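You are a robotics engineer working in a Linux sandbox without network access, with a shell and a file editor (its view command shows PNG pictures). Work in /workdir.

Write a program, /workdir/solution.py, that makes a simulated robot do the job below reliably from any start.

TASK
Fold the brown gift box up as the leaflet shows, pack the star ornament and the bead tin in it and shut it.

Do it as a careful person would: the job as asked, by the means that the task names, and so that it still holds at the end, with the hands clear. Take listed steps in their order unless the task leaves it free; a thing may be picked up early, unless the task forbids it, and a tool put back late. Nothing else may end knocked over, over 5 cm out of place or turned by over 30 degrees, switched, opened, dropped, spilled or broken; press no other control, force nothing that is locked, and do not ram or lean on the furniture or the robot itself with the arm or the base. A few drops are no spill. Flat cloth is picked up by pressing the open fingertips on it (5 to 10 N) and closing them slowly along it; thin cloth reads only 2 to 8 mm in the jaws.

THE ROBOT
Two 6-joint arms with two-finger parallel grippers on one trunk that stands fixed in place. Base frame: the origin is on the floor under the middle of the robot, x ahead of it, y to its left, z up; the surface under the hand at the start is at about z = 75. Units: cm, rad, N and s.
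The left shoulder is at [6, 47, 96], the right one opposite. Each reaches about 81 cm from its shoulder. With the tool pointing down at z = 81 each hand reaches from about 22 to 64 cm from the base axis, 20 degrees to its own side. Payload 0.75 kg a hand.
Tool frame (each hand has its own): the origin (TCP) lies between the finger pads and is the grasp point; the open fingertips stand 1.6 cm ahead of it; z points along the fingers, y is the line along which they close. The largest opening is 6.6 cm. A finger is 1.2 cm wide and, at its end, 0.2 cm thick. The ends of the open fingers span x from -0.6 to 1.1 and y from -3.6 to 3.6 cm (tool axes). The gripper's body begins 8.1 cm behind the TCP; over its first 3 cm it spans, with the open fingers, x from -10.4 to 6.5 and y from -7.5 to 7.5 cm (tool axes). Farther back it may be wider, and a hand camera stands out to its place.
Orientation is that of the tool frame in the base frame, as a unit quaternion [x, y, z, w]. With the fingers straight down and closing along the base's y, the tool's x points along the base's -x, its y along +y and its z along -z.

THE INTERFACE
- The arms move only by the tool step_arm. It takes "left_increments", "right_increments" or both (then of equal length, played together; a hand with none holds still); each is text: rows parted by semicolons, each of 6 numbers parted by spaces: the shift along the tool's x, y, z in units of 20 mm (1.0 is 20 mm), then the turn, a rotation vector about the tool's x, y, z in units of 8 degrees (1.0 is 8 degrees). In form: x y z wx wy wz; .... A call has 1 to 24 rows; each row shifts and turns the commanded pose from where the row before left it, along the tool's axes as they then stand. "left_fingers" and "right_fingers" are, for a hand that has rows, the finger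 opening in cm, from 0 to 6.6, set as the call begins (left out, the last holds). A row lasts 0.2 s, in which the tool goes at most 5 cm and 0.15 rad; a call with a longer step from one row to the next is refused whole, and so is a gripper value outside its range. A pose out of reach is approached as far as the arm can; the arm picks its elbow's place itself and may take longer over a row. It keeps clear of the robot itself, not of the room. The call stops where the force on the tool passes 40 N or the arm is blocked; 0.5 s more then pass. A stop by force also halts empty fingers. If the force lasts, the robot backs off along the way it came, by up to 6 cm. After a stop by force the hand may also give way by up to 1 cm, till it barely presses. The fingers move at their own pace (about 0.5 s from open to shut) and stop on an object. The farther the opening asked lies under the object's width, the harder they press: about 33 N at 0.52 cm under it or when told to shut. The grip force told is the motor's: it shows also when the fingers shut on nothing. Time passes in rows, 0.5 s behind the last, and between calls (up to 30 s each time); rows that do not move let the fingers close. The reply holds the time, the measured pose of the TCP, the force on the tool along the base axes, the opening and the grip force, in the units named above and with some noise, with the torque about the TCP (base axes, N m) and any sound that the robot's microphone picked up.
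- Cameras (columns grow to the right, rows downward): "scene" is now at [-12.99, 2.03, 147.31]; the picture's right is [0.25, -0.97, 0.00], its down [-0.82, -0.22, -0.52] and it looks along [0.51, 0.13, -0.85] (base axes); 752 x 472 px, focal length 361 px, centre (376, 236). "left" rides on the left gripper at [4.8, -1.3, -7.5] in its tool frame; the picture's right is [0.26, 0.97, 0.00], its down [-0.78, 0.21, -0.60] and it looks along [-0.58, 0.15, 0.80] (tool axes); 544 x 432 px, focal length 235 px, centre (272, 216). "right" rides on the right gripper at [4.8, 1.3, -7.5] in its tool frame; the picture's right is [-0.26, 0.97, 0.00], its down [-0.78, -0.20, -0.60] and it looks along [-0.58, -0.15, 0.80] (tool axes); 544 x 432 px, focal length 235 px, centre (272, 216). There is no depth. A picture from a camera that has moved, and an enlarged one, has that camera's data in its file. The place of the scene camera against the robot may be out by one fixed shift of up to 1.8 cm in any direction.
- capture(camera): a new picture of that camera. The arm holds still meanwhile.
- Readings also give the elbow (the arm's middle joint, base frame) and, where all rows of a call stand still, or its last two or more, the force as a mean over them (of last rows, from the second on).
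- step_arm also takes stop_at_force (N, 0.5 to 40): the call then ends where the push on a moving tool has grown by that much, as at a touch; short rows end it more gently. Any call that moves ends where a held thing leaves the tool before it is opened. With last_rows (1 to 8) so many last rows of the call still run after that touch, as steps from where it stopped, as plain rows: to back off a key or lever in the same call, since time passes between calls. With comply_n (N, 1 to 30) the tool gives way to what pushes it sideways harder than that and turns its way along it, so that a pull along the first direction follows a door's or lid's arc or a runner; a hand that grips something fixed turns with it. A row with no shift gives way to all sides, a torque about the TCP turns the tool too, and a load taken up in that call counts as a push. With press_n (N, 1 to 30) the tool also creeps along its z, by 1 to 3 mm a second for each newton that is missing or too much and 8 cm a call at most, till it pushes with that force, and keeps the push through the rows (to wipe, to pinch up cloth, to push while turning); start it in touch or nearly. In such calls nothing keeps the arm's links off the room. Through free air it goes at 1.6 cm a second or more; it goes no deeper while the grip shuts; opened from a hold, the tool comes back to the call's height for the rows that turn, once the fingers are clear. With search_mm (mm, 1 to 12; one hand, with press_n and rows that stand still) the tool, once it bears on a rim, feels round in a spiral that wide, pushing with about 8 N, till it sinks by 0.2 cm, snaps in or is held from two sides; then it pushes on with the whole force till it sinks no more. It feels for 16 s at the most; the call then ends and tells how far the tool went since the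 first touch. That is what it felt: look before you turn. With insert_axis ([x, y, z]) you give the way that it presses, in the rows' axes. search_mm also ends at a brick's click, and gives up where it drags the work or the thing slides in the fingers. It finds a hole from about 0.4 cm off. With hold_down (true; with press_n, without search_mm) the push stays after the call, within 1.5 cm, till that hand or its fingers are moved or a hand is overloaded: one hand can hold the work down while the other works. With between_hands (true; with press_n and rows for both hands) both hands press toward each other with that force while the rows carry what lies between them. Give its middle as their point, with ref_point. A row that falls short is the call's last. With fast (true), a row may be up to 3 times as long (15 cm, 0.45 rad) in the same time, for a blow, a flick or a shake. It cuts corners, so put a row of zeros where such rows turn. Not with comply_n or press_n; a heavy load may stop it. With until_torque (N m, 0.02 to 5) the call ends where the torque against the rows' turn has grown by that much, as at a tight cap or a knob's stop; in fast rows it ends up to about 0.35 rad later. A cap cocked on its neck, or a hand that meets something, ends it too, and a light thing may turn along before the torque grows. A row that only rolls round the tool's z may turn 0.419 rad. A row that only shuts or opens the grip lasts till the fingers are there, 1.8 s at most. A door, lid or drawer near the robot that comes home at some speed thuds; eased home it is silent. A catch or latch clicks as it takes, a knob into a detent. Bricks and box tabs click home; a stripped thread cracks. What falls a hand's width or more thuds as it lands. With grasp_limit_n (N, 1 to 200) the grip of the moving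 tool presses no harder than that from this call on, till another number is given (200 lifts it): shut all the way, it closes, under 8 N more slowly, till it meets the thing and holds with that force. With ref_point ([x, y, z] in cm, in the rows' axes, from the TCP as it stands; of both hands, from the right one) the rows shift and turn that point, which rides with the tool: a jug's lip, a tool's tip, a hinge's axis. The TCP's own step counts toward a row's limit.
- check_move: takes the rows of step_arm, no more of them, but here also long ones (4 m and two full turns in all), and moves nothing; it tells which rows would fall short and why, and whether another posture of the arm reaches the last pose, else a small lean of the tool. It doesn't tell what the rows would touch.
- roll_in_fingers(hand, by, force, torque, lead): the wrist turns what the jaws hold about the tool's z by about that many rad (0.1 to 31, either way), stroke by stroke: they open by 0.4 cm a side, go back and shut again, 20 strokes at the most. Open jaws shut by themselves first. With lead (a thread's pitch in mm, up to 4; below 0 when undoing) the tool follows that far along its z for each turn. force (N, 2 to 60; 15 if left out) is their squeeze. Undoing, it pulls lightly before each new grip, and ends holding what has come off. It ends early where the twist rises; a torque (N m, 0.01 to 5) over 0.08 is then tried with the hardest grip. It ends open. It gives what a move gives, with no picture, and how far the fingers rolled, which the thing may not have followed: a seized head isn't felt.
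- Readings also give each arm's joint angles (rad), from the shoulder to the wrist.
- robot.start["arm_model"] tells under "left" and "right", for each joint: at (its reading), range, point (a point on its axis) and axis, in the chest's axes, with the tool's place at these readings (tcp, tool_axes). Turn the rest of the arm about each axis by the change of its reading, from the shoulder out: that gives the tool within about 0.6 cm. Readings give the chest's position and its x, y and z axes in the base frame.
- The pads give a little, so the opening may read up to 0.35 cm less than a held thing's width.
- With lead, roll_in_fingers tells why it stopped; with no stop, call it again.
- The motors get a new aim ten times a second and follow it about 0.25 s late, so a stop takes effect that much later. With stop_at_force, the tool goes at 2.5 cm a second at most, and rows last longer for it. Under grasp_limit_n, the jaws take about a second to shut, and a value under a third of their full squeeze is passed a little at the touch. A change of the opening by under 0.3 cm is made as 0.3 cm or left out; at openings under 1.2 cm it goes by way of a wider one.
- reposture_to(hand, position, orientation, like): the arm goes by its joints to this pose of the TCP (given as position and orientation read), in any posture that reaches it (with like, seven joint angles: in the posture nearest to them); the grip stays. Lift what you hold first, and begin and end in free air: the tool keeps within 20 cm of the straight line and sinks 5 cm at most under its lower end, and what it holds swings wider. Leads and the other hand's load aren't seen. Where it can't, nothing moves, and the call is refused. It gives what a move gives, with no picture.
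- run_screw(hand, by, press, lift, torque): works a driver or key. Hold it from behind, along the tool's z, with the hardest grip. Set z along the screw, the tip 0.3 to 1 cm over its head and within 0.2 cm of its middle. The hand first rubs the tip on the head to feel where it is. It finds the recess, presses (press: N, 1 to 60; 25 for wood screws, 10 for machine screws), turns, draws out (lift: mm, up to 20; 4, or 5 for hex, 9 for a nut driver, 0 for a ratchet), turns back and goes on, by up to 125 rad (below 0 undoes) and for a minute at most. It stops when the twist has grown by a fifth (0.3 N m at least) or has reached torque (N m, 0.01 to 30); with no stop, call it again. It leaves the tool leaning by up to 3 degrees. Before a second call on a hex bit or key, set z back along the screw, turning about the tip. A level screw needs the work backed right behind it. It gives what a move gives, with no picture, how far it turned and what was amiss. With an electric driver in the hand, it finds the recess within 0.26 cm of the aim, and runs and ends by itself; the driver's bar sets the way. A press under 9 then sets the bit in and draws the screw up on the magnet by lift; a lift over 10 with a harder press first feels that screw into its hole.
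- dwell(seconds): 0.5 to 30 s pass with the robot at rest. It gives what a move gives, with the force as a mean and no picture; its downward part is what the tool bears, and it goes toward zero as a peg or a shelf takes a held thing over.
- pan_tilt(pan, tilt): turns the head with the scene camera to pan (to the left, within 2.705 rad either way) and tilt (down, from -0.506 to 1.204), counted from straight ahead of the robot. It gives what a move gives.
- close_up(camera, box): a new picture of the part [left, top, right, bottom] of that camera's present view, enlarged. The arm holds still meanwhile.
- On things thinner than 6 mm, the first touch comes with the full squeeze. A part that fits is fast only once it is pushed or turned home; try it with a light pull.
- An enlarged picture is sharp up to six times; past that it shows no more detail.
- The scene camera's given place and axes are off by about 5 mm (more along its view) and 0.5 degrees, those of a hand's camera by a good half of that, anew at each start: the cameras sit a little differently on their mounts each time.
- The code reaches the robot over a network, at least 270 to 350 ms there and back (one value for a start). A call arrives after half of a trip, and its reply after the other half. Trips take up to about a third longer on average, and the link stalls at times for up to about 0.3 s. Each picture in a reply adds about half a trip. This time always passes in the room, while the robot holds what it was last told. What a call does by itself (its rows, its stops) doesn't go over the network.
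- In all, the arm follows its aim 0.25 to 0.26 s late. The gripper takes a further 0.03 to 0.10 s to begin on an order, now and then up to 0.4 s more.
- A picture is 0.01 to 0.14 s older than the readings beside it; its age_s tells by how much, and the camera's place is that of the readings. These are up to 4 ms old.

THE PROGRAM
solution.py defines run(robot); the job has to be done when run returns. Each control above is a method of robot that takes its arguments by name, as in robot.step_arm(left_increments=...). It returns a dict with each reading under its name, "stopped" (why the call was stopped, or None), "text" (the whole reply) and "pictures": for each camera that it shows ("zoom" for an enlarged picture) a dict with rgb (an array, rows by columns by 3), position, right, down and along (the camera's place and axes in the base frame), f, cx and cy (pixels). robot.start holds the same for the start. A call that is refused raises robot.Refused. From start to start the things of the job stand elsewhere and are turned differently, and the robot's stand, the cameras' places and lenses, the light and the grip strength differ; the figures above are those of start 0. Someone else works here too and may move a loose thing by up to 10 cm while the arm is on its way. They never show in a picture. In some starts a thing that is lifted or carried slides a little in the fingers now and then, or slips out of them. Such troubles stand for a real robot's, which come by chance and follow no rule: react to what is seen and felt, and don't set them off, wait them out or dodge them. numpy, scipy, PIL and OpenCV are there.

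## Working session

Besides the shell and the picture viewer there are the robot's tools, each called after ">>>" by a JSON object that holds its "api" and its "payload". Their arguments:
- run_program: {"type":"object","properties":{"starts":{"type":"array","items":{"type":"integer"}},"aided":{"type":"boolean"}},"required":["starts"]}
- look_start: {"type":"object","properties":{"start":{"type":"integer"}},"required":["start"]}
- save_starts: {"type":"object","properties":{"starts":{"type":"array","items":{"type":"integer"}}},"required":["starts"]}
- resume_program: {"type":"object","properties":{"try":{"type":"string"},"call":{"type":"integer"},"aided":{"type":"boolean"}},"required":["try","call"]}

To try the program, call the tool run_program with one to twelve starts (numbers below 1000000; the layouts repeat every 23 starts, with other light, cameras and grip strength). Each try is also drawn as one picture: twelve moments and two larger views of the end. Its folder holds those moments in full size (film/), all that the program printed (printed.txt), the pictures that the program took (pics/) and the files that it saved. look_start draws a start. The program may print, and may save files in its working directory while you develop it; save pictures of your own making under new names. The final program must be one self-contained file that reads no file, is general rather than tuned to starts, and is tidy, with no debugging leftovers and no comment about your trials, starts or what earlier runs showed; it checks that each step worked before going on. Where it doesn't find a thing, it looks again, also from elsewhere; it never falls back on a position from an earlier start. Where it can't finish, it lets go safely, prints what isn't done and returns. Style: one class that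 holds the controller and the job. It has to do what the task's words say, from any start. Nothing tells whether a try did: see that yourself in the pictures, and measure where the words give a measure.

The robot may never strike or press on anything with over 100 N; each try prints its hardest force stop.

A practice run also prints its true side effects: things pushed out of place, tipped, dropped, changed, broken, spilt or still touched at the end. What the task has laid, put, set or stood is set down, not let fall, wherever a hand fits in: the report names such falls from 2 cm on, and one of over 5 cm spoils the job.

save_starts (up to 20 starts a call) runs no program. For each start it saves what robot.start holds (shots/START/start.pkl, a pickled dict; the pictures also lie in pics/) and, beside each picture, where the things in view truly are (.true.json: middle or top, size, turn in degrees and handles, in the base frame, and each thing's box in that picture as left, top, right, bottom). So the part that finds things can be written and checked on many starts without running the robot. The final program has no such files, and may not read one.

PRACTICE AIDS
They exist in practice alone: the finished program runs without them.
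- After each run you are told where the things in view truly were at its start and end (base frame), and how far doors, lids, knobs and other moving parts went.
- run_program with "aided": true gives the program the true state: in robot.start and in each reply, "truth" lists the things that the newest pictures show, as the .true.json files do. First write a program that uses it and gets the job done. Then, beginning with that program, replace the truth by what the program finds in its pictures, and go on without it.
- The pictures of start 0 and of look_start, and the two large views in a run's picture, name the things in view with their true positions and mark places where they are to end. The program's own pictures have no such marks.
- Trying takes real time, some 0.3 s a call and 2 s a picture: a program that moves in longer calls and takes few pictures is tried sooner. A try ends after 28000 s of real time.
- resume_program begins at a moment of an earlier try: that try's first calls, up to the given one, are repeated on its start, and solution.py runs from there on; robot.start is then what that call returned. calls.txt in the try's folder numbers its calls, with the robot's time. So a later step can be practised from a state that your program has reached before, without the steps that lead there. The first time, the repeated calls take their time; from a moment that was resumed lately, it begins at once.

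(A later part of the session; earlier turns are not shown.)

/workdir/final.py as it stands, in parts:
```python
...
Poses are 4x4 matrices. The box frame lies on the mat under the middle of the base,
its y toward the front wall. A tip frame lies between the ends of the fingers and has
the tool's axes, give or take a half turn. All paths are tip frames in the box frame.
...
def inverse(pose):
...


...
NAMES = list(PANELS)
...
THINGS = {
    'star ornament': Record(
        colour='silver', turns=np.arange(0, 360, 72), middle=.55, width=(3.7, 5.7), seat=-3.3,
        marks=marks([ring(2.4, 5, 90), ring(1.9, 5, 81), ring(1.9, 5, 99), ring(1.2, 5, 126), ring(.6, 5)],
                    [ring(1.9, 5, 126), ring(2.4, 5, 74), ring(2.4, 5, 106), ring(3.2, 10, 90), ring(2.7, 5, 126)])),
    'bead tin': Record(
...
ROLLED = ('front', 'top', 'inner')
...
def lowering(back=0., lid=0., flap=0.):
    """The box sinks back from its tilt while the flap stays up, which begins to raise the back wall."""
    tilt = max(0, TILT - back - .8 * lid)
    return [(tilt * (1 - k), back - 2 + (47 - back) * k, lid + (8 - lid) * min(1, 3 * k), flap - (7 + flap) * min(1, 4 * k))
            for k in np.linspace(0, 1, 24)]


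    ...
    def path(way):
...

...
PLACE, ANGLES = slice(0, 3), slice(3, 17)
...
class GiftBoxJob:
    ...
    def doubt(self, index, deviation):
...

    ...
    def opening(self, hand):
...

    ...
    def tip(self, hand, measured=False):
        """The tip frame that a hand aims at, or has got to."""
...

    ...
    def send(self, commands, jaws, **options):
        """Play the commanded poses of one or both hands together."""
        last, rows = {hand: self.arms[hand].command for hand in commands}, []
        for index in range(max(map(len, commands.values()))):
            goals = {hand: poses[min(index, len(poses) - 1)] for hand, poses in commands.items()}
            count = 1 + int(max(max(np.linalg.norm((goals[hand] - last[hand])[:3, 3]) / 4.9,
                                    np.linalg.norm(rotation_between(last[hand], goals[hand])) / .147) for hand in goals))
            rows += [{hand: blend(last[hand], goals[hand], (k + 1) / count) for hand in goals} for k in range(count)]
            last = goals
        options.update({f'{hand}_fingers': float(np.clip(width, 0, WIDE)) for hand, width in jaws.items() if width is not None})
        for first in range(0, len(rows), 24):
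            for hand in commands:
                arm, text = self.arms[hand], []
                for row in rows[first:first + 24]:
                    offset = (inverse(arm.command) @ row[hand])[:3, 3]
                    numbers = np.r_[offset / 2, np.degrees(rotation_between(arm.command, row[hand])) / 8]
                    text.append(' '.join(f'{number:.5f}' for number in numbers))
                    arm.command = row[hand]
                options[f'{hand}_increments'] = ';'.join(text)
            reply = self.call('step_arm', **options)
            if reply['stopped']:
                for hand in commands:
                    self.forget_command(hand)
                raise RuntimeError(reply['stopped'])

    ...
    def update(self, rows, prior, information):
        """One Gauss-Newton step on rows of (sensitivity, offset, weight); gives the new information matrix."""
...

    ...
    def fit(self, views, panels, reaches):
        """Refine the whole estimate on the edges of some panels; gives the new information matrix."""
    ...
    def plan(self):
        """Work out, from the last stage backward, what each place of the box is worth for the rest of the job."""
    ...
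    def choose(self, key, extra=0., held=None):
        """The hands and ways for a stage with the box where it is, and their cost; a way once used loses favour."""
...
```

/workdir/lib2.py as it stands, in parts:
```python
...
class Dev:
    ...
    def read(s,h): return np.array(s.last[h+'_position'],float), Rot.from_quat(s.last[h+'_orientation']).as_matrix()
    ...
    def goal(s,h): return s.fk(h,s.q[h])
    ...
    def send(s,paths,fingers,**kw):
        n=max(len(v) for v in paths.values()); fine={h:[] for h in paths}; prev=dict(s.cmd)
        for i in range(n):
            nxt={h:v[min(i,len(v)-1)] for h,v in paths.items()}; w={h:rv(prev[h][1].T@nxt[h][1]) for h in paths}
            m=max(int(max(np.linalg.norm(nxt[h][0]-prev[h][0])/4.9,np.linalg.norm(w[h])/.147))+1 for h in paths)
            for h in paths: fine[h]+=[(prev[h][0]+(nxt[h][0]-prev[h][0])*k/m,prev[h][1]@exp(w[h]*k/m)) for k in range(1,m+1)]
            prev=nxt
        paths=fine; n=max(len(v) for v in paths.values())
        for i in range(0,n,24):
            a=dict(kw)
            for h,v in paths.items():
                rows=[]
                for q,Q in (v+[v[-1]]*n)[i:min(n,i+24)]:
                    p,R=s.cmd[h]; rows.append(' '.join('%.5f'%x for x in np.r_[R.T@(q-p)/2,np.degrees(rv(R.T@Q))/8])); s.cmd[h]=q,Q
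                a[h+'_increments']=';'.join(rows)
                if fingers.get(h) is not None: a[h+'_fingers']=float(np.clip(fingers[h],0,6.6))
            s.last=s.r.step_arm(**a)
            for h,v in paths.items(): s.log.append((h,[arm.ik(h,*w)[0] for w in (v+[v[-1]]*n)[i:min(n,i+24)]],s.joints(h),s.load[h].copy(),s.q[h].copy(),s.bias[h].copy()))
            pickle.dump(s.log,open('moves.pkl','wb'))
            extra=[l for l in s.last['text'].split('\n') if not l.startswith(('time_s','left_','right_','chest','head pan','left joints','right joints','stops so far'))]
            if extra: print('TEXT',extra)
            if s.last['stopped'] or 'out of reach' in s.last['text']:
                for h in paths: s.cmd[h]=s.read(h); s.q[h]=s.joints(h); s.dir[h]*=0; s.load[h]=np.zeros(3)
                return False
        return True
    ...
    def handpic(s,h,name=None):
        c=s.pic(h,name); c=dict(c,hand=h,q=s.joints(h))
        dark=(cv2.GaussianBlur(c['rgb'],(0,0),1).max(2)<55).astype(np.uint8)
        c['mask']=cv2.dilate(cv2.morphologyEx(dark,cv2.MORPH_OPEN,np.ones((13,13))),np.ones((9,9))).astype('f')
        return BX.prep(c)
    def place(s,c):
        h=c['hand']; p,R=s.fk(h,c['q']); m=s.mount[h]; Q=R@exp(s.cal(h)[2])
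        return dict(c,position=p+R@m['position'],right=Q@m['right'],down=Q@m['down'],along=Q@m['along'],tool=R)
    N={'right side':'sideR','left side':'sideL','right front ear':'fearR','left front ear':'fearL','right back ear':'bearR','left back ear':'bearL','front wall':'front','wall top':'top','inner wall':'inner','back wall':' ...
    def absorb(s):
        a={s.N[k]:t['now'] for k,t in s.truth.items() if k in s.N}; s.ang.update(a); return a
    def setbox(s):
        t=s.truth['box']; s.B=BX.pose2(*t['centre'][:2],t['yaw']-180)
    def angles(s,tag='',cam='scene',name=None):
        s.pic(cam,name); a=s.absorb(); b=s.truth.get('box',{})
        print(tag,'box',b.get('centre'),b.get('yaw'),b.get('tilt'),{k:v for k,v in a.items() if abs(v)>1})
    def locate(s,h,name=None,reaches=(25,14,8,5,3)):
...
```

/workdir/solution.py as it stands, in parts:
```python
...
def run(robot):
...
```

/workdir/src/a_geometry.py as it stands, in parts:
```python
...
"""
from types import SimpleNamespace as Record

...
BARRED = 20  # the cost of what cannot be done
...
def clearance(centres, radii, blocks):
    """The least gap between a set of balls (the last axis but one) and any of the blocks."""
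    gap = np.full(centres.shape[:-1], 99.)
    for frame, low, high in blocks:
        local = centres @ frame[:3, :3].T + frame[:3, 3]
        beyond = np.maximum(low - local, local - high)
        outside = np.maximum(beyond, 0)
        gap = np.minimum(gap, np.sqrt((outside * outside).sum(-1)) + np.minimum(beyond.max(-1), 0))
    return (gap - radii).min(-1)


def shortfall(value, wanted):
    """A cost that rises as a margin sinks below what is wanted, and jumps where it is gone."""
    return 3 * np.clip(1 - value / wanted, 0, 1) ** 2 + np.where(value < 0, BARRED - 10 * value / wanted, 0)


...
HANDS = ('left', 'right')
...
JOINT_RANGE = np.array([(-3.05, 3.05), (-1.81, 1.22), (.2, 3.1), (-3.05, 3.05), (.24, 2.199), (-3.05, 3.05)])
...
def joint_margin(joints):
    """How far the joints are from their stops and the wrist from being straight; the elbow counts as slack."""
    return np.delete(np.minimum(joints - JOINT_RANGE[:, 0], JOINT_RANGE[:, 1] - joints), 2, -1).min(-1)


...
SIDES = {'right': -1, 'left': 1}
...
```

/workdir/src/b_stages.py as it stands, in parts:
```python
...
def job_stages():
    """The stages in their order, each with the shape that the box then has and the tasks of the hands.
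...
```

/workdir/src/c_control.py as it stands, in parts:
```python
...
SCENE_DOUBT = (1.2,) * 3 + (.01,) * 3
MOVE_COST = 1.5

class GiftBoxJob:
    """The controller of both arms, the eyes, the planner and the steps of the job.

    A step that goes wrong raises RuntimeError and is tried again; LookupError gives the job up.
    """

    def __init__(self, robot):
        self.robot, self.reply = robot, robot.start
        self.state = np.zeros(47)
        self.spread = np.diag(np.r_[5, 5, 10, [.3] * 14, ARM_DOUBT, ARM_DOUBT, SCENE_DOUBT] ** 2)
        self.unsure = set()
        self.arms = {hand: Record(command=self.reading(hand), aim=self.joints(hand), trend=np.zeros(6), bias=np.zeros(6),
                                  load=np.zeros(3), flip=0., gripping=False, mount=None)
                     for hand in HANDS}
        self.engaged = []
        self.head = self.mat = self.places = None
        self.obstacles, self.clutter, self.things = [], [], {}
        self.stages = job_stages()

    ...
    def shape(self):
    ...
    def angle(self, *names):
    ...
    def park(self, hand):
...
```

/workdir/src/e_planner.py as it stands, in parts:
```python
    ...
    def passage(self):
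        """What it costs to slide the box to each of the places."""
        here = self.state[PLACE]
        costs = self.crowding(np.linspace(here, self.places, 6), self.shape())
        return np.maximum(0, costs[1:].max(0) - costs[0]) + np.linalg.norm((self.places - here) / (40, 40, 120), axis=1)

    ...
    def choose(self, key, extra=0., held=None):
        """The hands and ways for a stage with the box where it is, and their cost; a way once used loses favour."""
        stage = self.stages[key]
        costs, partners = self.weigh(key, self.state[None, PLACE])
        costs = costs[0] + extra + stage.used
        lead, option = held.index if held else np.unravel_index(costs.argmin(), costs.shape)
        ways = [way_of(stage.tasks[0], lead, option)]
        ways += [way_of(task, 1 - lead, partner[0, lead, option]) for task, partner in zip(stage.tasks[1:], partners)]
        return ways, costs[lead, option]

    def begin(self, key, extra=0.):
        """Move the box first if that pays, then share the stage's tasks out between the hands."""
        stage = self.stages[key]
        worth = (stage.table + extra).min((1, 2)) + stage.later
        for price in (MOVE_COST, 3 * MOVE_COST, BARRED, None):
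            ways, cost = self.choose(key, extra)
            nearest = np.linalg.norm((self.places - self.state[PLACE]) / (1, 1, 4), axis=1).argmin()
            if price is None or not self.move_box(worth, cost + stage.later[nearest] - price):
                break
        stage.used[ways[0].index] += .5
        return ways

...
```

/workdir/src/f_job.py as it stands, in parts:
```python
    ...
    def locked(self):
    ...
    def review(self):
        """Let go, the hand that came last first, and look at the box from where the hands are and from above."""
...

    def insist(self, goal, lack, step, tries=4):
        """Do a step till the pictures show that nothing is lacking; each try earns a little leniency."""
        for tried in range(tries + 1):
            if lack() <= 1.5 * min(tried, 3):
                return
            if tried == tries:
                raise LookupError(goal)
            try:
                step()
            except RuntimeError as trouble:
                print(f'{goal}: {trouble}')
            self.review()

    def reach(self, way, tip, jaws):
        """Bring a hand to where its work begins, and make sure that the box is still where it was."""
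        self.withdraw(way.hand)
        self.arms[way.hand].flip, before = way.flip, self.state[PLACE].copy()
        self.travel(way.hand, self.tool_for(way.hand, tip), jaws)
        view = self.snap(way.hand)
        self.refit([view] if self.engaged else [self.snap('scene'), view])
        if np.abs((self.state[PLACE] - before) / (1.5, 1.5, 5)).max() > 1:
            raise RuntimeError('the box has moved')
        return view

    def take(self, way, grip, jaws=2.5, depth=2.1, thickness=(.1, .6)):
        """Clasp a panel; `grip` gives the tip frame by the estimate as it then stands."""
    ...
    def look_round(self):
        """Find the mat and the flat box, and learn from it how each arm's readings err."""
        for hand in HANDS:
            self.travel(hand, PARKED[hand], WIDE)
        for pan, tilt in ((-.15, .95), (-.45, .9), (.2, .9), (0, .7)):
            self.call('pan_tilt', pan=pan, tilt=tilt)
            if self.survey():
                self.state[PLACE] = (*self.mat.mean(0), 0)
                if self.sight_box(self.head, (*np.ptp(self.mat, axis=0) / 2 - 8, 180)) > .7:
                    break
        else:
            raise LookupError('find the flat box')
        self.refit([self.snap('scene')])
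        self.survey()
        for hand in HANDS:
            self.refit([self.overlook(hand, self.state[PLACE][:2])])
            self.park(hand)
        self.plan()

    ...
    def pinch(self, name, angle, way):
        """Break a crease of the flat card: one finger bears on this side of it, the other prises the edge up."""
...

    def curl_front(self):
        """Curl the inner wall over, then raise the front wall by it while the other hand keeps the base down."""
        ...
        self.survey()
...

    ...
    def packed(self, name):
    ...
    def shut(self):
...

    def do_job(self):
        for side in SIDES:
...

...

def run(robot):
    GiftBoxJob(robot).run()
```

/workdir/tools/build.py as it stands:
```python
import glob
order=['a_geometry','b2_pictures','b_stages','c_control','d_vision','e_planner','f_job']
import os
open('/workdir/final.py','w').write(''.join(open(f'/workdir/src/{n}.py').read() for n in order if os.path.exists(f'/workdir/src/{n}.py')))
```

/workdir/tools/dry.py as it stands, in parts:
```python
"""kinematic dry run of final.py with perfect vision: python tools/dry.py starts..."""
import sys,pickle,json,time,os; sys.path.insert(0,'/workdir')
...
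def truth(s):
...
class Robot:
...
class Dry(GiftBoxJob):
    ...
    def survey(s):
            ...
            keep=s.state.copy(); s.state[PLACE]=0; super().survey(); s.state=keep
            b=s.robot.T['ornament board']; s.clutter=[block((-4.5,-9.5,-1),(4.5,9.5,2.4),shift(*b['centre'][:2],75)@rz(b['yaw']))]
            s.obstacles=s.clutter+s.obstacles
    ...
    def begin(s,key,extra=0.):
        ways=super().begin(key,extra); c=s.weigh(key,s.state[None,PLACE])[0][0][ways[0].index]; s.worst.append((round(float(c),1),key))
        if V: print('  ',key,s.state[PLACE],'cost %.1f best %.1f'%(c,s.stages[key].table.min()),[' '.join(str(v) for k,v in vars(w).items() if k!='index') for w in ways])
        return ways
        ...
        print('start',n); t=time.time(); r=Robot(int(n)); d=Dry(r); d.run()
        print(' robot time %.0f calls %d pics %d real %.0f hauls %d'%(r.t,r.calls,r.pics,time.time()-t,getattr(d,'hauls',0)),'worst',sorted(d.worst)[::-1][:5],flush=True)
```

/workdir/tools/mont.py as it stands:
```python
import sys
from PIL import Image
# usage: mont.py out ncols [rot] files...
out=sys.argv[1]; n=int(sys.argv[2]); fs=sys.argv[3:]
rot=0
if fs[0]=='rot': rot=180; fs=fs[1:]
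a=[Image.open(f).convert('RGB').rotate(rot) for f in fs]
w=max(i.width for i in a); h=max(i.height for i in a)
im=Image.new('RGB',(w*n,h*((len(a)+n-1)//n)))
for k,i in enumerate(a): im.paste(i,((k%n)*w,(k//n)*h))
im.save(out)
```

```bash
cd /workdir && python - <<'EOF'
import cProfile,pstats,sys
sys.argv=['x']
from tools.dry import *
r=Robot(11); d=Dry(r)
cProfile.run('d.run()','/tmp/prof')
pstats.Stats('/tmp/prof').sort_stats('tottime').print_stats(16)
print(sorted(d.worst)[::-1][:8])
EOF
```

```text
Not done, nor what comes after it: 'ornament board'.
Sun Dec 27 21:22:30 2026    /tmp/prof

         58128 function calls (58104 primitive calls) in 0.219 seconds

   Ordered by: internal time
   List reduced from 256 to 16 due to restriction <16>

   ncalls  tottime  percall  cumtime  percall filename:lineno(function)
      612    0.089    0.000    0.089    0.000 {method 'reduce' of 'numpy.ufunc' objects}
        2    0.034    0.017    0.097    0.048 /workdir/final.py:100(clearance)
        2    0.011    0.005    0.011    0.005 {built-in method scipy.spatial._distance_pybind.cdist_euclidean}
        2    0.010    0.005    0.174    0.087 /workdir/final.py:922(travel)
      136    0.005    0.000    0.010    0.000 /workdir/final.py:154(backward)
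      108    0.005    0.000    0.026    0.000 /workdir/final.py:136(forward)
       10    0.004    0.000    0.004    0.000 /workdir/final.py:294(ramp)
        1    0.004    0.004    0.004    0.004 {GaussianBlur}
        1    0.003    0.003    0.040    0.040 /workdir/final.py:298(develop)
     1356    0.003    0.000    0.003    0.000 /workdir/final.py:27(sin)
     3498    0.002    0.000    0.002    0.000 {built-in method numpy.array}
      678    0.002    0.000    0.012    0.000 /workdir/final.py:35(turn)
      631    0.002    0.000    0.011    0.000 /workdir/final.py:20(shift)

Traceback (most recent call last):
  File "<stdin>", line 7, in <module>
AttributeError: 'Dry' object has no attribute 'worst'
```

```bash
cd /workdir && python - <<'EOF'
from tools.dry import *
for n in range(23):
    T=truth(n); print(n,[ (T[k]['centre'][:2],T[k]['yaw']) if k in T else None for k in ('brown gift box','ornament board','star ornament','bead tin')])
EOF
```

```text
0 [([42.7, -3.7], 168.0), ([39.5, 21.5], -68.0), ([35.1, 19.8], -58.0), ([43.7, 23.2], -68.0)]
1 [([50.9, -16.5], -176.0), ([46.6, 10.2], -89.0), ([41.8, 10.1], -79.0), ([51.1, 10.3], -89.0)]
2 [([44.9, -12.9], -170.0), ([40.6, 12.8], -88.0), ([35.8, 12.6], -78.0), ([45.1, 12.9], -88.0)]
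3 [([41.7, -22.1], -147.0), None, ([38.1, 6.4], -69.0), ([47.2, 8.3], -79.0)]
4 [([43.4, -6.1], 166.0), ([42.3, 19.4], -91.0), ([37.6, 19.4], -81.0), ([46.8, 19.3], -91.0)]
5 [([45.4, -0.1], 172.0), ([40.0, 29.6], -85.0), ([35.3, 29.1], -75.0), ([44.5, 30.0], -85.0)]
6 [([48.7, -2.9], -167.0), ([49.5, 24.7], -88.0), ([44.7, 24.5], -78.0), ([54.0, 24.9], -88.0)]
7 [([46.9, 4.2], 146.0), None, ([32.1, 28.1], -81.0), ([41.4, 28.0], -91.0)]
8 [([48.7, -3.2], 179.0), ([40.9, 23.3], -89.0), ([36.1, 23.2], -79.0), ([45.3, 23.5], -89.0)]
9 [([42.7, -0.6], 159.0), None, ([37.4, 25.1], -83.0), ([46.7, 24.7], -93.0)]
10 [([46.0, -7.4], -166.0), ([50.2, 19.6], -88.0), ([45.4, 19.4], -78.0), ([54.7, 19.8], -88.0)]
11 [([44.2, -23.8], -158.0), None, ([44.8, 4.0], -87.0), ([54.0, 2.8], -97.0)]
12 [([42.5, 2.9], 151.0), None, ([40.2, 30.5], -80.0), ([49.5, 30.5], -90.0)]
13 [([48.4, -24.7], -134.0), ([37.9, 5.9], 105.0), ([42.5, 7.2], 115.0), ([33.5, 4.7], 105.0)]
14 [([42.9, -14.9], -150.0), ([48.2, 9.2], -90.0), ([43.5, 9.1], -80.0), ([52.7, 9.3], -90.0)]
15 [([48.1, -17.0], -168.0), None, ([46.3, 9.1], -79.0), ([55.6, 9.4], -89.0)]
16 [([50.5, -13.9], -178.0), ([49.7, 14.4], -96.0), ([44.9, 14.8], -86.0), ([54.1, 13.9], -96.0)]
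17 [([42.8, -9.6], -151.0), ([49.7, 20.0], -91.0), ([44.9, 20.0], -81.0), ([54.2, 19.9], -91.0)]
18 [([44.8, -3.0], 159.0), None, ([44.9, 24.0], -77.0), ([54.2, 24.5], -87.0)]
19 [([45.6, 3.5], -168.0), ([44.6, 29.2], -95.0), ([39.9, 29.6], -85.0), ([49.1, 28.8], -95.0)]
20 [([45.8, -7.6], -180.0), ([48.0, 19.2], -95.0), ([43.2, 19.6], -85.0), ([52.4, 18.8], -95.0)]
21 [([44.9, -3.4], -162.0), ([47.6, 23.1], -89.0), ([42.8, 23.0], -79.0), ([52.1, 23.2], -89.0)]
22 [([43.1, -4.7], -145.0), ([47.4, 22.7], -105.0), ([42.8, 23.8], -95.0), ([51.8, 21.5], -105.0)]
```

```bash
cd /workdir && python - <<'EOF'
p='src/a_geometry.py'; s=open(p).read()
old=s[s.index("    gap = np.full(centres.shape[:-1], 99.)"):s.index("def shortfall")]
new='''    points, gap = centres.reshape(-1, 3).T, np.full(centres.size // 3, 99.)
    for frame, low, high in blocks:
        beyond = np.abs(frame[:3, :3] @ points + (frame[:3, 3] - (low + high) / 2)[:, None]) - (high - low)[:, None] / 2
        gap = np.minimum(gap, np.linalg.norm(np.maximum(beyond, 0), axis=0) + np.minimum(beyond.max(0), 0))
    return (gap.reshape(centres.shape[:-1]) - radii).min(-1)


'''
s=s.replace(old,new)
s=s.replace('''    return np.delete(np.minimum(joints - JOINT_RANGE[:, 0], JOINT_RANGE[:, 1] - joints), 2, -1).min(-1)''','''    margins = np.minimum(joints - JOINT_RANGE[:, 0], JOINT_RANGE[:, 1] - joints)
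    return np.min([margins[..., joint] for joint in (0, 1, 3, 4, 5)], 0)''')
open(p,'w').write(s)

p='src/f_job.py'; s=open(p).read()
old=s[s.index("    def insist("):s.index("    def reach(")]
new='''    def insist(self, goal, lack, step, tries):
        """Do a step till the pictures show that nothing is lacking; each try earns a little leniency."""
        for tried in range(tries):
            if lack() <= 1.5 * min(tried, 3):
                return True
            try:
                step()
            except RuntimeError as trouble:
                print(f'Trying to {goal}: {trouble}.')
                self.stages[self.chosen[0]].used[self.chosen[1]] += 1
            self.review()
        return lack() <= 4.5

'''
s=s.replace(old,new)
old=s[s.index("    def do_job("):s.index("def run(robot)")]
new='''    def goals(self):
        """The job in the leaflet's order: each goal with what it lacks, the step toward it and the tries it may take."""
        def crease(name, way, least, step, tries=4):
            return f'fold the {name} {way}', lambda: least - self.angle(name), partial(step, name), tries

        def thing(name):
            return f'pack the {name}', lambda: BARRED * (not self.packed(name)), partial(self.pack, name), 7

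        return [*(crease(f'{side} side', 'up', 77, self.fold_side, 9) for side in SIDES),
                *(crease(f'{side} back ear', 'in', 82, self.fold_ear) for side in SIDES),
                ('loosen the inner wall', lambda: 25 - self.angle(*ROLLED), self.loosen_inner, 7),
                *(crease(f'{side} front ear', 'in', 82, self.fold_ear) for side in SIDES),
                ('fold the front up and roll it in', lambda: BARRED * (not self.locked()), self.fold_front, 9),
                *(crease(f'{side} back ear', 'clear of the back', 84, self.fold_ear) for side in SIDES),
                ('fold the back up', lambda: 33 - self.angle('back'), self.fold_back, 4),
                *(crease(f'{side} wing', 'in', 85, self.fold_wing) for side in SIDES),
                ('fold the flap in', lambda: 58 - self.angle('flap'), self.fold_flap, 4),
                *map(thing, THINGS),
                ('shut the lid', lambda: 176 - self.angle('back', 'lid'), self.shut, 5)]

    def run(self):
        goals = self.goals()
        try:
            self.look_round()
            while goals and self.insist(*goals[0]):
                del goals[0]
        except RuntimeError as trouble:
            print(f'Stopped: {trouble}.')
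        for hand in dict.fromkeys(self.engaged[::-1] + list(HANDS)):
            try:
                self.park(hand)
            except RuntimeError as trouble:
                print(f'The {hand} hand is not parked: {trouble}.')
        print('Not done: ' + '; '.join(goal[0] for goal in goals) if goals else 'The box is folded, packed and shut.')


'''
s=s.replace(old,new)
s=s.replace("raise LookupError('find the flat box')","raise RuntimeError('the flat box is not to be seen')")
s=s.replace('''    def curl_front(self):''','''    def loosen_inner(self):
        self.pinch('inner', self.angle(*ROLLED), *self.begin(('pinch', 'inner')))

    def curl_front(self):''')
open(p,'w').write(s)

p='src/e_planner.py'; s=open(p).read()
s=s.replace("        stage.used[ways[0].index] += .5\n","        self.chosen = key, ways[0].index\n")
s=s.replace("a way once used loses favour","a way that has failed loses favour")
s=s.replace("(self.places - here) / (40, 40, 120)","(self.places - here) / (20, 20, 60)")
open(p,'w').write(s)
p='src/c_control.py'; s=open(p).read()
s=s.replace("MOVE_COST = 1.5","MOVE_COST = 2")
s=s.replace("        self.stages = job_stages()","        self.stages, self.chosen = job_stages(), None")
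s=s.replace("A step that goes wrong raises RuntimeError and is tried again; LookupError gives the job up.","A step that goes wrong raises RuntimeError; the hands then let go, the box is looked at and the step is tried anew.")
open(p,'w').write(s)
p='src/a_geometry.py'; s=open(p).read()
s=s.replace("from types import","from functools import partial\nfrom types import")
open(p,'w').write(s)
p='tools/dry.py'; s=open(p).read()
s=s.replace("b=s.robot.T['ornament board']; ","T=s.robot.T; b=dict(centre=(np.array(T['bead tin']['centre'])+T['star ornament']['centre'])/2,yaw=T['bead tin']['yaw']); ")
open(p,'w').write(s)
EOF
python tools/build.py; V=1 python - <<'EOF'
import cProfile,pstats,sys
sys.argv=['x']
from tools.dry import *
r=Robot(11); d=Dry(r)
cProfile.run('d.run()','/tmp/prof')
pstats.Stats('/tmp/prof').sort_stats('tottime').print_stats(12)
print(sorted(d.worst)[::-1][:8])
EOF
```

```text
 plan 21s 1211 mat [ 26.  -54.   72.5  10.5] box [ 44.2 -23.8  22. ]
   ('pinch', 'right side') [ 44.2 -23.8  22. ] cost 0.1 best 0.1 ['right 0.0 0.0 0.0']
   ('pinch', 'right side') [ 44.2 -23.8  22. ] cost 0.1 best 0.1 ['right 0.0 0.0 0.0']
   ('pinch', 'right side') [ 44.2 -23.8  22. ] cost 0.1 best 0.1 ['right 0.0 0.0 0.0']
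   haul right [ 44.2 -23.8  22. ] -> [ 35.  -20.5  -0. ]
   haul right [ 35.  -20.5  -0. ] -> [ 35.  -20.5   0. ]
   ('pinch', 'left side') [ 35.  -20.5   0. ] cost 0.1 best 0.1 ['right 0.0 0.0 180.0']
   ('pinch', 'left side') [ 35.  -20.5   0. ] cost 0.1 best 0.1 ['right 0.0 0.0 180.0']
   ('pinch', 'left side') [ 35.  -20.5   0. ] cost 0.1 best 0.1 ['right 0.0 0.0 180.0']
   haul right [ 35.  -20.5   0. ] -> [ 35.  -20.5   0. ]
   haul right [ 35.  -20.5   0. ] -> [ 35.  -20.5  -0. ]
   ('ear', 'right back ear') [ 35.  -20.5  -0. ] cost 0.5 best 0.6 ['right 0.0 180.0', 'left -4.0 17.0 4.0 90.0 135.0 180.0']
   ('ear', 'left back ear') [ 35.  -20.5  -0. ] cost 0.4 best 0.5 ['right 0.0 180.0', 'left -4.0 17.0 4.0 90.0 135.0 180.0']
   ('pinch', 'inner') [ 35.  -20.5  -0. ] cost 0.1 best 0.0 ['right 0.0 0.0 0.0']
   ('pinch', 'inner') [ 35.  -20.5  -0. ] cost 0.1 best 0.0 ['right 0.0 0.0 0.0']
   ('ear', 'right front ear') [ 35.  -20.5  -0. ] cost 2.1 best 1.6 ['right 8.0 0.0', 'left 4.0 11.0 34.0 90.0 45.0 0.0']
   ('ear', 'left front ear') [ 35.  -20.5  -0. ] cost 1.8 best 1.4 ['right 16.0 0.0', 'left -4.0 11.0 20.0 90.0 0.0 180.0']
   haul right [ 35.  -20.5  -0. ] -> [ 37. -22.   0.]
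   ('curl',) [ 37. -22.   0.] cost 2.2 best 0.1 ['left 0.0 -40.0 180.0']
   haul left [ 37. -22.   0.] -> [ 37.  -16.   -7.5]
   haul right [ 37.  -16.   -7.5] -> [ 37.  -20.5  -0. ]
   ('push',) [ 37.  -20.5  -0. ] cost 0.2 best 0.2 ['left 0.0 0.0 0.0', 'right 0.0 0.0 4.0 90.0 45.0 0.0']
   haul right [ 37.  -20.5  -0. ] -> [ 35.  -11.5  -7.5]
   ('roll',) [ 35.  -11.5  -7.5] cost 2.3 best 2.6 ['left -5.0 0.0 0.0', 'right 0.0 180.0', 'right 6.0 7.65 46.0 315.0 45.0 0.0']
   ('back',) [ 35.  -11.5  -7.5] cost 2.2 best 1.7 ['right -3.0 10.0 180.0', 'left -4.0 -10.0 0.0']
   ('wing', 'right wing') [ 35.  -11.5  -7.5] cost 0.8 best 0.5 ['right 0.0 180.0', 'left -4.0 0.0 0.0']
   ('wing', 'left wing') [ 35.  -11.5  -7.5] cost 1.1 best 0.7 ['right 0.0 0.0', 'left -4.0 0.0 0.0']
   ('flap',) [ 35.  -11.5  -7.5] cost 0.6 best 0.5 ['right 0.0 0.0 180.0', 'left -4.0 0.0 0.0']
   ('seat', 'star ornament') [ 35.  -11.5  -7.5] cost 0.1 best 0.0 ['right 0.0 0.0 210.0 180.0']
   ('seat', 'bead tin') [ 35.  -11.5  -7.5] cost 0.0 best 0.0 ['right 0.0 0.0 210.0 180.0']
   ('shut',) [ 35.  -11.5  -7.5] cost 0.2 best 0.2 ['right 0.0 0.0', 'left 0.0 0.0 0.0', 'left 0.0 0.0']
The box is folded, packed and shut.
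Sun Dec 27 21:27:16 2026    /tmp/prof

         7148900 function calls (7145684 primitive calls) in 33.512 seconds

   Ordered by: internal time
   List reduced from 443 to 12 due to restriction <12>

   ncalls  tottime  percall  cumtime  percall filename:lineno(function)
      928    9.455    0.010   15.152    0.016 /workdir/final.py:101(clearance)
   106958    4.290    0.000    4.290    0.000 {method 'reduce' of 'numpy.ufunc' objects}
     9745    3.926    0.000    4.725    0.000 /workdir/final.py:153(backward)
     1255    2.502    0.002    2.502    0.002 {built-in method scipy.spatial._distance_pybind.cdist_euclidean}
     1281    2.211    0.002    2.218    0.002 /workdir/final.py:76(apply)
      272    1.185    0.004   17.327    0.064 /workdir/final.py:1210(strain)
     9102    0.930    0.000    5.719    0.001 /workdir/final.py:779(solve)
       70    0.340    0.005   19.759    0.282 /workdir/final.py:1238(weigh)
    13052    0.321    0.000    2.205    0.000 /workdir/final.py:135(forward)
   172191    0.294    0.000    0.294    0.000 /workdir/final.py:28(sin)


[(2.3, ('roll',)), (2.2, ('curl',)), (2.2, ('back',)), (2.1, ('ear', 'right front ear')), (1.8, ('ear', 'left front ear')), (1.1, ('wing', 'left wing')), (0.8, ('wing', 'right wing')), (0.6, ('flap',))]
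```

```bash
cd /workdir && (V=1 python tools/dry.py 1 3 5 7 9 13 15 17 19 21 0 > /tmp/dryA.txt 2>&1 &) ; (V=1 python tools/dry.py 2 4 6 8 10 12 14 16 18 20 22 > /tmp/dryB.txt 2>&1 &) ; cat > devrun.py <<'EOF'
"""Development wrapper: logs, checkpoints, and (aided) repairs the estimate from the truth."""
import sys,os,pickle,time,copy,traceback; sys.path.insert(0,'/workdir')
from final import *
np.set_printoptions(precision=1,suppress=True,linewidth=220)
TN={'front':'front wall','top':'wall top','inner':'inner wall','back':'back wall','flap':'lid flap','right wing':'right lid wing','left wing':'left lid wing'}
SHORT=dict(zip(NAMES,'base front top inner back lid flap Rs Rf Rb Rw Ls Lf Lb Lw'.split()))
def parse(truths):
    T={}
    for t in truths:
        for k in t or (): T[k['name']]=k
    ang={n:T['brown gift box '+TN.get(n,n)]['now'] for n in NAMES[1:] if 'brown gift box '+TN.get(n,n) in T}
    b=T.get('brown gift box'); place=None
    if b: place=np.array([*b['centre'][:2],b['yaw']%360-180])
    return Record(angles=ang,place=place,tilt=b and b.get('tilt'),things={n:T[n] for n in THINGS if n in T},raw=T)
class Dev(GiftBoxJob):
    REPAIR=True; STOP=None; DETAIL=()
    def __init__(s,robot):
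        super().__init__(robot); s.calls=0; s.nfit=0; s.t0=time.time(); s.known={}; s.step=''; s.last_truth=robot.start.get('truth')
    def say(s,*a): print('[%d %.0fs]'%(s.calls,s.reply['time_s']),*a,flush=True)
    def call(s,control,**a):
        s.calls+=1; r=super().call(control,**a)
        if r.get('pictures'): s.last_pic=next(iter(r['pictures'].values())); s.last_truth=r.get('truth')
        extra=[l for l in r['text'].split('\n') if l and not l.startswith(('time_s','left_','right_','chest','head pan','left joints','right joints','stops so far'))]
        if extra and control in('step_arm','dwell'): s.say('TEXT',' | '.join(extra)[:260])
        return r
    def snap(s,camera,around=None):
        v=super().snap(camera,around); v.raw=s.last_pic; v.truth=s.last_truth; return v
    def pause(s,seconds):
        super().pause(seconds); s.peek('held')
    def peek(s,tag,force=False):
        if not(force or any(d in s.step for d in s.DETAIL)): return
        h=s.engaged[-1] if s.engaged else 'left'; v=s.snap(h); T=parse([v.truth]); s.npeek=getattr(s,'npeek',0)+1
        cv2.imwrite('p%03d.png'%s.npeek,v.raw['rgb'][...,::-1])
        s.say('peek',s.npeek,tag,T.place,T.tilt,' '.join('%s=%.0f'%(SHORT[n],a) for n,a in T.angles.items() if abs(a-s.known.get(n,0))>1.5),
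              *['%s op %.2f miss %s'%(h[0],s.opening(h),(s.tip(h,True)-s.tip(h))[:3,3]) for h in s.engaged]); s.known.update(T.angles)
    def play(s,rows,jaws,free=False,**o):
        super().play(rows,jaws,free,**o)
        if s.engaged and not free and any(d+'!' in s.DETAIL for d in s.step.split()): s.peek('go',True)
    def refit(s,views,*a):
        s.nfit+=1; T=parse([v.truth for v in views])
        rec=dict(state=s.state.copy(),spread=s.spread.copy(),unsure=set(s.unsure),mat=s.mat,clutter=s.clutter,mount={h:s.arms[h].mount for h in HANDS},engaged=list(s.engaged),
                 views=[dict(camera=v.camera,joints=getattr(v,'joints',None),truth=v.truth,pic={k:(cv2.imencode('.png',x)[1] if k=='rgb' else x) for k,x in v.raw.items()}) for v in views],step=s.step,known=dict(s.known),args=a)
        t=time.time(); super().refit(views,*a); t=time.time()-t; note=''
        if T.place is not None or T.angles:
            s.known.update(T.angles); err={n:s.angle(n)-x for n,x in T.angles.items()}; perr=s.state[PLACE]-T.place if T.place is not None else np.zeros(3)
            bad={n:e for n,e in err.items() if abs(e)>2.5 and n!='top' and not(n=='inner' and abs(e+err.get('top',0))<3)}
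            note='true %s perr %s %s | '%(T.place,perr,'TILT%s'%T.tilt if T.tilt else '')+' '.join('%s=%.0f(%+.0f)'%(SHORT[n],T.angles[n],err[n]) for n in T.angles if n in rec['unsure'] or n in bad)
            if s.REPAIR and (max(map(abs,bad.values()),default=0)>5 or np.abs(perr/(.7,.7,2)).max()>1):
                note+=' REPAIRED'; s.state,s.spread=rec['state'].copy(),rec['spread'].copy()
                if T.place is not None: s.state[PLACE]=T.place
                s.state[ANGLES]=[s.known.get(n,s.angle(n)) for n in NAMES[1:]]
                s.spread[:17]=0; s.spread[:,:17]=0; s.doubt(slice(0,17),[.05]*3+[.3]*14)
                s.spread=inverse(s.fit(views,np.ones(len(NAMES),bool),(.8,.5,.35,.25,.18,.14)))
        else: note='est %s '%s.state[PLACE]+' '.join('%s=%.0f'%(SHORT[n],s.angle(n)) for n in NAMES if n in rec['unsure'])
        rec['after']=s.state.copy(); pickle.dump(rec,open('fit%03d.pkl'%s.nfit,'wb'))
        if rec['unsure'] or 'REPAIRED' in note or '(' in note or s.nfit<4: s.say('fit',s.nfit,''.join(v.camera[0] for v in views),'%.0fs'%t,note)
    def begin(s,key,extra=0.):
        ways=super().begin(key,extra); s.step=' '.join(key)
        s.say('BEGIN',s.step,s.state[PLACE],'cost %.1f'%s.choose(key,extra)[1],[' '.join('%s'%v if k=='hand' else '%g'%v for k,v in vars(w).items() if k!='index') for w in ways]); return ways
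    def haul(s,hand,*a):
        p=s.state[PLACE].copy(); super().haul(hand,*a); s.say('haul',hand,p,'->',s.state[PLACE])
    def find_thing(s,name,view,*a):
        f=super().find_thing(name,view,*a); T=parse([view.truth]).things.get(name); s.nthing=getattr(s,'nthing',0)+1
        cv2.imwrite('t%02d.png'%s.nthing,view.raw['rgb'][...,::-1])
        s.say('thing',s.nthing,name,view.camera,f and (f.place,f.height,round(float(f.score),2)),T and (T['centre'],T['yaw'],T['tilt'])); return f
    def checkpoint(s):
        st={k:v for k,v in s.__dict__.items() if k not in('robot','stages','reply','last_pic','head','places')}
        st['head']=Record(camera='scene',pose=s.head.pose,focus=s.head.focus,centre=s.head.centre,size=s.head.size)
        st['reply']={k:v for k,v in s.reply.items() if k!='pictures'}; st['goal']=s.goal_index
        pickle.dump(st,open('ck%d.pkl'%s.calls,'wb'))
    def insist(s,goal,lack,step,tries):
        s.goal_index=[g[0] for g in s.goals()].index(goal)
        if s.goal_index<getattr(s,'first_goal',0): return True
        if s.STOP and s.STOP in goal: return False
        def logged():
            s.checkpoint(); s.say('GOAL',goal,'lack %.0f'%lack(),'real %.0f'%(time.time()-s.t0)); step()
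        return super().insist(goal,lack,logged,min(tries,getattr(s,'TRIES',99)))
    def look_round(s):
        if not getattr(s,'resume',None): return super().look_round()
        st=pickle.load(open(s.resume,'rb')); s.first_goal=st.pop('goal'); st.pop('t0'); [st.pop(k,None) for k in list(st) if k.isupper() or k in('resume','first_goal')]; s.__dict__.update(st); s.plan()
def launch(robot,**o):
    d=Dev(robot); d.__dict__.update(o)
    try: d.run()
    except Exception: traceback.print_exc(file=sys.stdout)
    d.say('END real %.0f'%(time.time()-d.t0))
EOF
cat > solution.py <<'EOF'
import sys; sys.path.insert(0,'/workdir')
from devrun import launch
def run(robot):
    launch(robot,STOP='left side')
EOF
sleep 420; grep -hv "^   " /tmp/dryA.txt /tmp/dryB.txt
```

```text
start 1
 plan 18s 1458 mat [ 33.  -47.5  79.   16.5] box [ 50.9 -16.5   4. ]
Trying to fold the left front ear in: the right arm cannot reach that far.
Trying to fold the left front ear in: the right arm cannot reach that far.
Trying to fold the left front ear in: the right arm cannot reach that far.
Trying to fold the left front ear in: the right arm cannot reach that far.
Not done: fold the left front ear in; fold the front up and roll it in; fold the right back ear clear of the back; fold the left back ear clear of the back; fold the back up; fold the right wing in; fold the left wing in; fold the flap in; pack the star ornament; pack the bead tin; shut the lid
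 robot time 504 calls 165 pics 78 real 27 hauls 6 worst [(3.3, ('ear', 'left front ear')), (3.3, ('ear', 'left front ear')), (3.3, ('ear', 'left front ear')), (3.3, ('ear', 'left front ear')), (1.9, ('ear', 'right front ear'))]
start 3
 plan 24s 1405 mat [ 27.5 -51.5  75.   14. ] box [ 41.7 -22.1  33. ]
The box is folded, packed and shut.
 robot time 931 calls 335 pics 129 real 34 hauls 6 worst [(3.4, ('back',)), (2.5, ('roll',)), (2.2, ('curl',)), (2.1, ('push',)), (1.8, ('ear', 'right front ear'))]
start 5
 plan 28s 1992 mat [ 28.  -31.5  75.   33.5] box [45.4 -0.1 -8. ]
The box is folded, packed and shut.
 robot time 943 calls 339 pics 133 real 41 hauls 7 worst [(2.9, ('back',)), (1.9, ('roll',)), (1.3, ('pinch', 'right side')), (1.3, ('pinch', 'right side')), (1.3, ('pinch', 'right side'))]
start 7
 plan 24s 1789 mat [ 29.  -30.   76.7  36. ] box [ 46.9   4.2 -34. ]
The box is folded, packed and shut.
 robot time 954 calls 344 pics 137 real 40 hauls 8 worst [(2.3, ('back',)), (2.0, ('roll',)), (1.3, ('pinch', 'right side')), (1.3, ('pinch', 'right side')), (1.3, ('pinch', 'right side'))]
start 9
 plan 30s 1982 mat [ 28.5 -36.5  76.   28.7] box [ 42.7  -0.6 -21. ]
The box is folded, packed and shut.
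 robot time 935 calls 332 pics 133 real 47 hauls 7 worst [(2.4, ('back',)), (1.6, ('roll',)), (1.0, ('push',)), (0.9, ('wing', 'left wing')), (0.8, ('pinch', 'right side'))]
start 13
 plan 23s 1376 mat [ 27.  -50.   73.5  15. ] box [ 48.4 -24.7  46. ]
The box is folded, packed and shut.
 robot time 1002 calls 363 pics 141 real 43 hauls 9 worst [(3.1, ('roll',)), (2.9, ('push',)), (2.6, ('curl',)), (2.1, ('ear', 'right front ear')), (2.1, ('back',))]
start 15
 plan 21s 1395 mat [ 34.  -50.5  81.   14.5] box [ 48.1 -17.   12. ]
Trying to fold the left front ear in: the right arm cannot reach that far.
Trying to fold the left front ear in: the right arm cannot reach that far.
Trying to fold the left front ear in: the right arm cannot reach that far.
Trying to fold the left front ear in: the right arm cannot reach that far.
Not done: fold the left front ear in; fold the front up and roll it in; fold the right back ear clear of the back; fold the left back ear clear of the back; fold the back up; fold the right wing in; fold the left wing in; fold the flap in; pack the star ornament; pack the bead tin; shut the lid
 robot time 522 calls 171 pics 86 real 38 hauls 8 worst [(4.7, ('ear', 'left front ear')), (4.7, ('ear', 'left front ear')), (4.7, ('ear', 'left front ear')), (4.7, ('ear', 'left front ear')), (1.9, ('ear', 'right front ear'))]
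start 17
 plan 28s 1873 mat [ 26.5 -39.   72.5  26. ] box [42.8 -9.6 29. ]
The box is folded, packed and shut.
 robot time 944 calls 340 pics 133 real 44 hauls 7 worst [(2.0, ('back',)), (1.5, ('ear', 'left front ear')), (1.2, ('wing', 'left wing')), (1.2, ('roll',)), (1.2, ('curl',))]
start 19
 plan 27s 1904 mat [ 26.  -30.5  74.5  36. ] box [45.6  3.5 12. ]
The box is folded, packed and shut.
 robot time 917 calls 329 pics 129 real 40 hauls 6 worst [(2.5, ('back',)), (1.5, ('roll',)), (1.4, ('shut',)), (0.9, ('pinch', 'right side')), (0.9, ('pinch', 'right side'))]
start 21
 plan 21s 1701 mat [ 28.5 -34.   75.   30. ] box [44.9 -3.4 18. ]
The box is folded, packed and shut.
 robot time 969 calls 345 pics 141 real 42 hauls 9 worst [(2.4, ('back',)), (1.5, ('roll',)), (1.4, ('pinch', 'right side')), (1.4, ('pinch', 'right side')), (1.4, ('pinch', 'right side'))]
start 2
 plan 26s 1764 mat [ 28.5 -47.   76.5  19. ] box [ 44.9 -12.9  10. ]
Trying to fold the back up: the right arm cannot reach that far.
The box is folded, packed and shut.
 robot time 949 calls 345 pics 137 real 43 hauls 8 worst [(3.2, ('back',)), (1.7, ('ear', 'left front ear')), (1.6, ('ear', 'right front ear')), (1.5, ('push',)), (1.3, ('roll',))]
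start 4
 plan 27s 1914 mat [ 28.5 -41.   76.5  25.5] box [ 43.4  -6.1 -14. ]
The box is folded, packed and shut.
 robot time 954 calls 339 pics 133 real 40 hauls 7 worst [(2.4, ('back',)), (1.5, ('pinch', 'inner')), (1.5, ('pinch', 'inner')), (1.3, ('wing', 'left wing')), (1.3, ('roll',))]
start 6
 plan 23s 1846 mat [ 30.5 -35.5  76.5  28.5] box [48.7 -2.9 13. ]
Trying to fold the left front ear in: the left arm cannot reach that far.
The box is folded, packed and shut.
 robot time 967 calls 344 pics 137 real 36 hauls 7 worst [(3.5, ('ear', 'left front ear')), (2.6, ('ear', 'left front ear')), (2.6, ('back',)), (2.1, ('pinch', 'right side')), (2.1, ('curl',))]
start 8
 plan 28s 1951 mat [ 28.  -37.5  75.5  28.5] box [48.7 -3.2 -1. ]
Trying to fold the left front ear in: the left arm cannot reach that far.
Trying to fold the left front ear in: the left arm cannot reach that far.
The box is folded, packed and shut.
 robot time 946 calls 338 pics 137 real 41 hauls 6 worst [(3.0, ('ear', 'left front ear')), (2.3, ('back',)), (2.0, ('ear', 'left front ear')), (2.0, ('ear', 'left front ear')), (1.8, ('pinch', 'right side'))]
start 10
 plan 30s 1876 mat [ 26.5 -39.5  73.5  25. ] box [46.  -7.4 14. ]
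The box is folded, packed and shut.
 robot time 974 calls 345 pics 137 real 49 hauls 8 worst [(2.0, ('back',)), (1.7, ('pinch', 'right side')), (1.5, ('pinch', 'right side')), (1.5, ('pinch', 'right side')), (1.5, ('pinch', 'inner'))]
start 12
 plan 31s 1926 mat [ 28.5 -30.   76.   35.5] box [ 42.5   2.9 -29. ]
The box is folded, packed and shut.
 robot time 973 calls 349 pics 141 real 55 hauls 9 worst [(2.6, ('roll',)), (2.4, ('back',)), (0.9, ('pinch', 'right side')), (0.9, ('pinch', 'right side')), (0.9, ('pinch', 'right side'))]
start 14
 plan 29s 1564 mat [ 26.5 -51.   73.   14. ] box [ 42.9 -14.9  30. ]
The box is folded, packed and shut.
 robot time 968 calls 348 pics 137 real 45 hauls 8 worst [(2.8, ('back',)), (1.9, ('ear', 'right front ear')), (1.7, ('roll',)), (1.6, ('ear', 'left front ear')), (1.0, ('wing', 'left wing'))]
start 16
 plan 21s 1711 mat [ 33.  -45.5  80.   19. ] box [ 50.5 -13.9   2. ]
Trying to fold the left front ear in: the right arm cannot reach that far.
Trying to fold the left front ear in: the right arm cannot reach that far.
Trying to fold the left front ear in: the right arm cannot reach that far.
Trying to fold the left front ear in: the right arm cannot reach that far.
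Not done: fold the left front ear in; fold the front up and roll it in; fold the right back ear clear of the back; fold the left back ear clear of the back; fold the back up; fold the right wing in; fold the left wing in; fold the flap in; pack the star ornament; pack the bead tin; shut the lid
 robot time 524 calls 172 pics 82 real 33 hauls 7 worst [(26.9, ('ear', 'left front ear')), (26.9, ('ear', 'left front ear')), (26.7, ('ear', 'left front ear')), (26.7, ('ear', 'left front ear')), (1.8, ('ear', 'right front ear'))]
start 18
 plan 24s 1790 mat [ 29.  -34.5  77.5  32. ] box [ 44.8  -3.  -21. ]
The box is folded, packed and shut.
 robot time 932 calls 331 pics 133 real 39 hauls 7 worst [(2.4, ('back',)), (1.5, ('roll',)), (0.9, ('pinch', 'inner')), (0.9, ('pinch', 'inner')), (0.8, ('pinch', 'right side'))]
```

```bash
cd /workdir && python tools/mont.py m.png 2 shots/1/pics/000_scene.png shots/15/pics/000_scene.png shots/16/pics/000_scene.png shots/6/pics/000_scene.png; grep -h -A28 "start 16" /tmp/dryB.txt | cut -c1-200; tail -4 /tmp/dryA.txt | cut -c1-250; grep -v "^   " /tmp/dryB.txt | tail -8 | cut -c1-250
```

```text
start 16
 plan 21s 1711 mat [ 33.  -45.5  80.   19. ] box [ 50.5 -13.9   2. ]
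   ('pinch', 'right side') [ 50.5 -13.9   2. ] cost 1.1 best 0.3 ['right -6.0 -7.5 0.0']
   ('pinch', 'right side') [ 50.5 -13.9   2. ] cost 1.1 best 0.3 ['right -6.0 -7.5 0.0']
   ('pinch', 'right side') [ 50.5 -13.9   2. ] cost 1.2 best 0.3 ['right -6.0 0.0 0.0']
   haul right [ 50.5 -13.9   2. ] -> [ 48.  -13.  -37.5]
   haul right [ 48.  -13.  -37.5] -> [ 48.  -16.  -37.5]
   ('pinch', 'left side') [ 48.  -16.  -37.5] cost 0.2 best 0.2 ['right 0.0 0.0 180.0']
   ('pinch', 'left side') [ 48.  -16.  -37.5] cost 0.2 best 0.2 ['right 0.0 0.0 180.0']
   ('pinch', 'left side') [ 48.  -16.  -37.5] cost 0.2 best 0.2 ['right 0.0 0.0 180.0']
   haul right [ 48.  -16.  -37.5] -> [ 48.  -16.  -37.5]
   haul right [ 48.  -16.  -37.5] -> [ 48.  -16.  -37.5]
   haul right [ 48.  -16.  -37.5] -> [ 44.  -11.5 -15. ]
   ('ear', 'right back ear') [ 44.  -11.5 -15. ] cost 0.5 best 0.5 ['right 0.0 180.0', 'left -4.0 17.0 4.0 180.0 135.0 180.0']
   ('ear', 'left back ear') [ 44.  -11.5 -15. ] cost 0.5 best 0.4 ['right 0.0 180.0', 'left -4.0 17.0 4.0 180.0 135.0 180.0']
   haul right [ 44.  -11.5 -15. ] -> [ 46.  -13.   22.5]
   ('pinch', 'inner') [ 46.  -13.   22.5] cost 0.7 best 0.5 ['right 0.0 -15.0 0.0']
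   ('pinch', 'inner') [ 46.  -13.   22.5] cost 0.7 best 0.5 ['right 0.0 -15.0 0.0']
   ('ear', 'right front ear') [ 46.  -13.   22.5] cost 1.8 best 0.8 ['right 16.0 0.0', 'left 4.0 11.0 20.0 90.0 0.0 0.0']
   haul right [ 46.  -13.   22.5] -> [ 40.  -14.5  -0. ]
   ('ear', 'left front ear') [ 40.  -14.5  -0. ] cost 26.7 best 31.0 ['right 8.0 180.0', 'left -4.0 11.0 20.0 135.0 0.0 180.0']
Trying to fold the left front ear in: the right arm cannot reach that far.
   ('ear', 'left front ear') [ 40.  -14.5  -0. ] cost 26.9 best 31.0 ['right 8.0 0.0', 'left -4.0 11.0 20.0 135.0 0.0 180.0']
Trying to fold the left front ear in: the right arm cannot reach that far.
   ('ear', 'left front ear') [ 40.  -14.5  -0. ] cost 26.7 best 31.0 ['right 8.0 180.0', 'left -4.0 11.0 20.0 135.0 0.0 180.0']
Trying to fold the left front ear in: the right arm cannot reach that far.
   ('ear', 'left front ear') [ 40.  -14.5  -0. ] cost 26.9 best 31.0 ['right 8.0 0.0', 'left -4.0 11.0 20.0 135.0 0.0 180.0']
Trying to fold the left front ear in: the right arm cannot reach that far.
Not done: fold the left front ear in; fold the front up and roll it in; fold the right back ear clear of the back; fold the left back ear clear of the back; fold the back up; fold the right wing in; f
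   ('seat', 'bead tin') [35.5  2.5 -0. ] cost 0.1 best 0.0 ['left 0.0 0.0 330.0 0.0']
   ('shut',) [35.5  2.5 -0. ] cost 0.3 best 0.2 ['right 0.0 0.0', 'left 0.0 0.0 0.0', 'left 0.0 0.0']
The box is folded, packed and shut.
 robot time 967 calls 347 pics 141 real 43 hauls 9 worst [(2.2, ('back',)), (1.2, ('roll',)), (1.0, ('pinch', 'inner')), (1.0, ('pinch', 'inner')), (0.8, ('ear', 'left front ear'))]
 plan 26s 1853 mat [ 28.5 -40.   75.5  25.5] box [45.8 -7.6  0. ]
Trying to fold the left front ear in: the left arm cannot reach that far.
The box is folded, packed and shut.
 robot time 964 calls 343 pics 137 real 41 hauls 7 worst [(3.4, ('ear', 'left front ear')), (2.3, ('back',)), (1.6, ('pinch', 'inner')), (1.6, ('pinch', 'inner')), (1.5, ('wing', 'left wing'))]
start 22
 plan 24s 1718 mat [ 27.5 -34.   74.5  31. ] box [43.1 -4.7 35. ]
The box is folded, packed and shut.
 robot time 914 calls 329 pics 129 real 37 hauls 6 worst [(2.5, ('curl',)), (2.4, ('back',)), (1.5, ('roll',)), (1.1, ('pinch', 'right side')), (1.1, ('pinch', 'right side'))]
```

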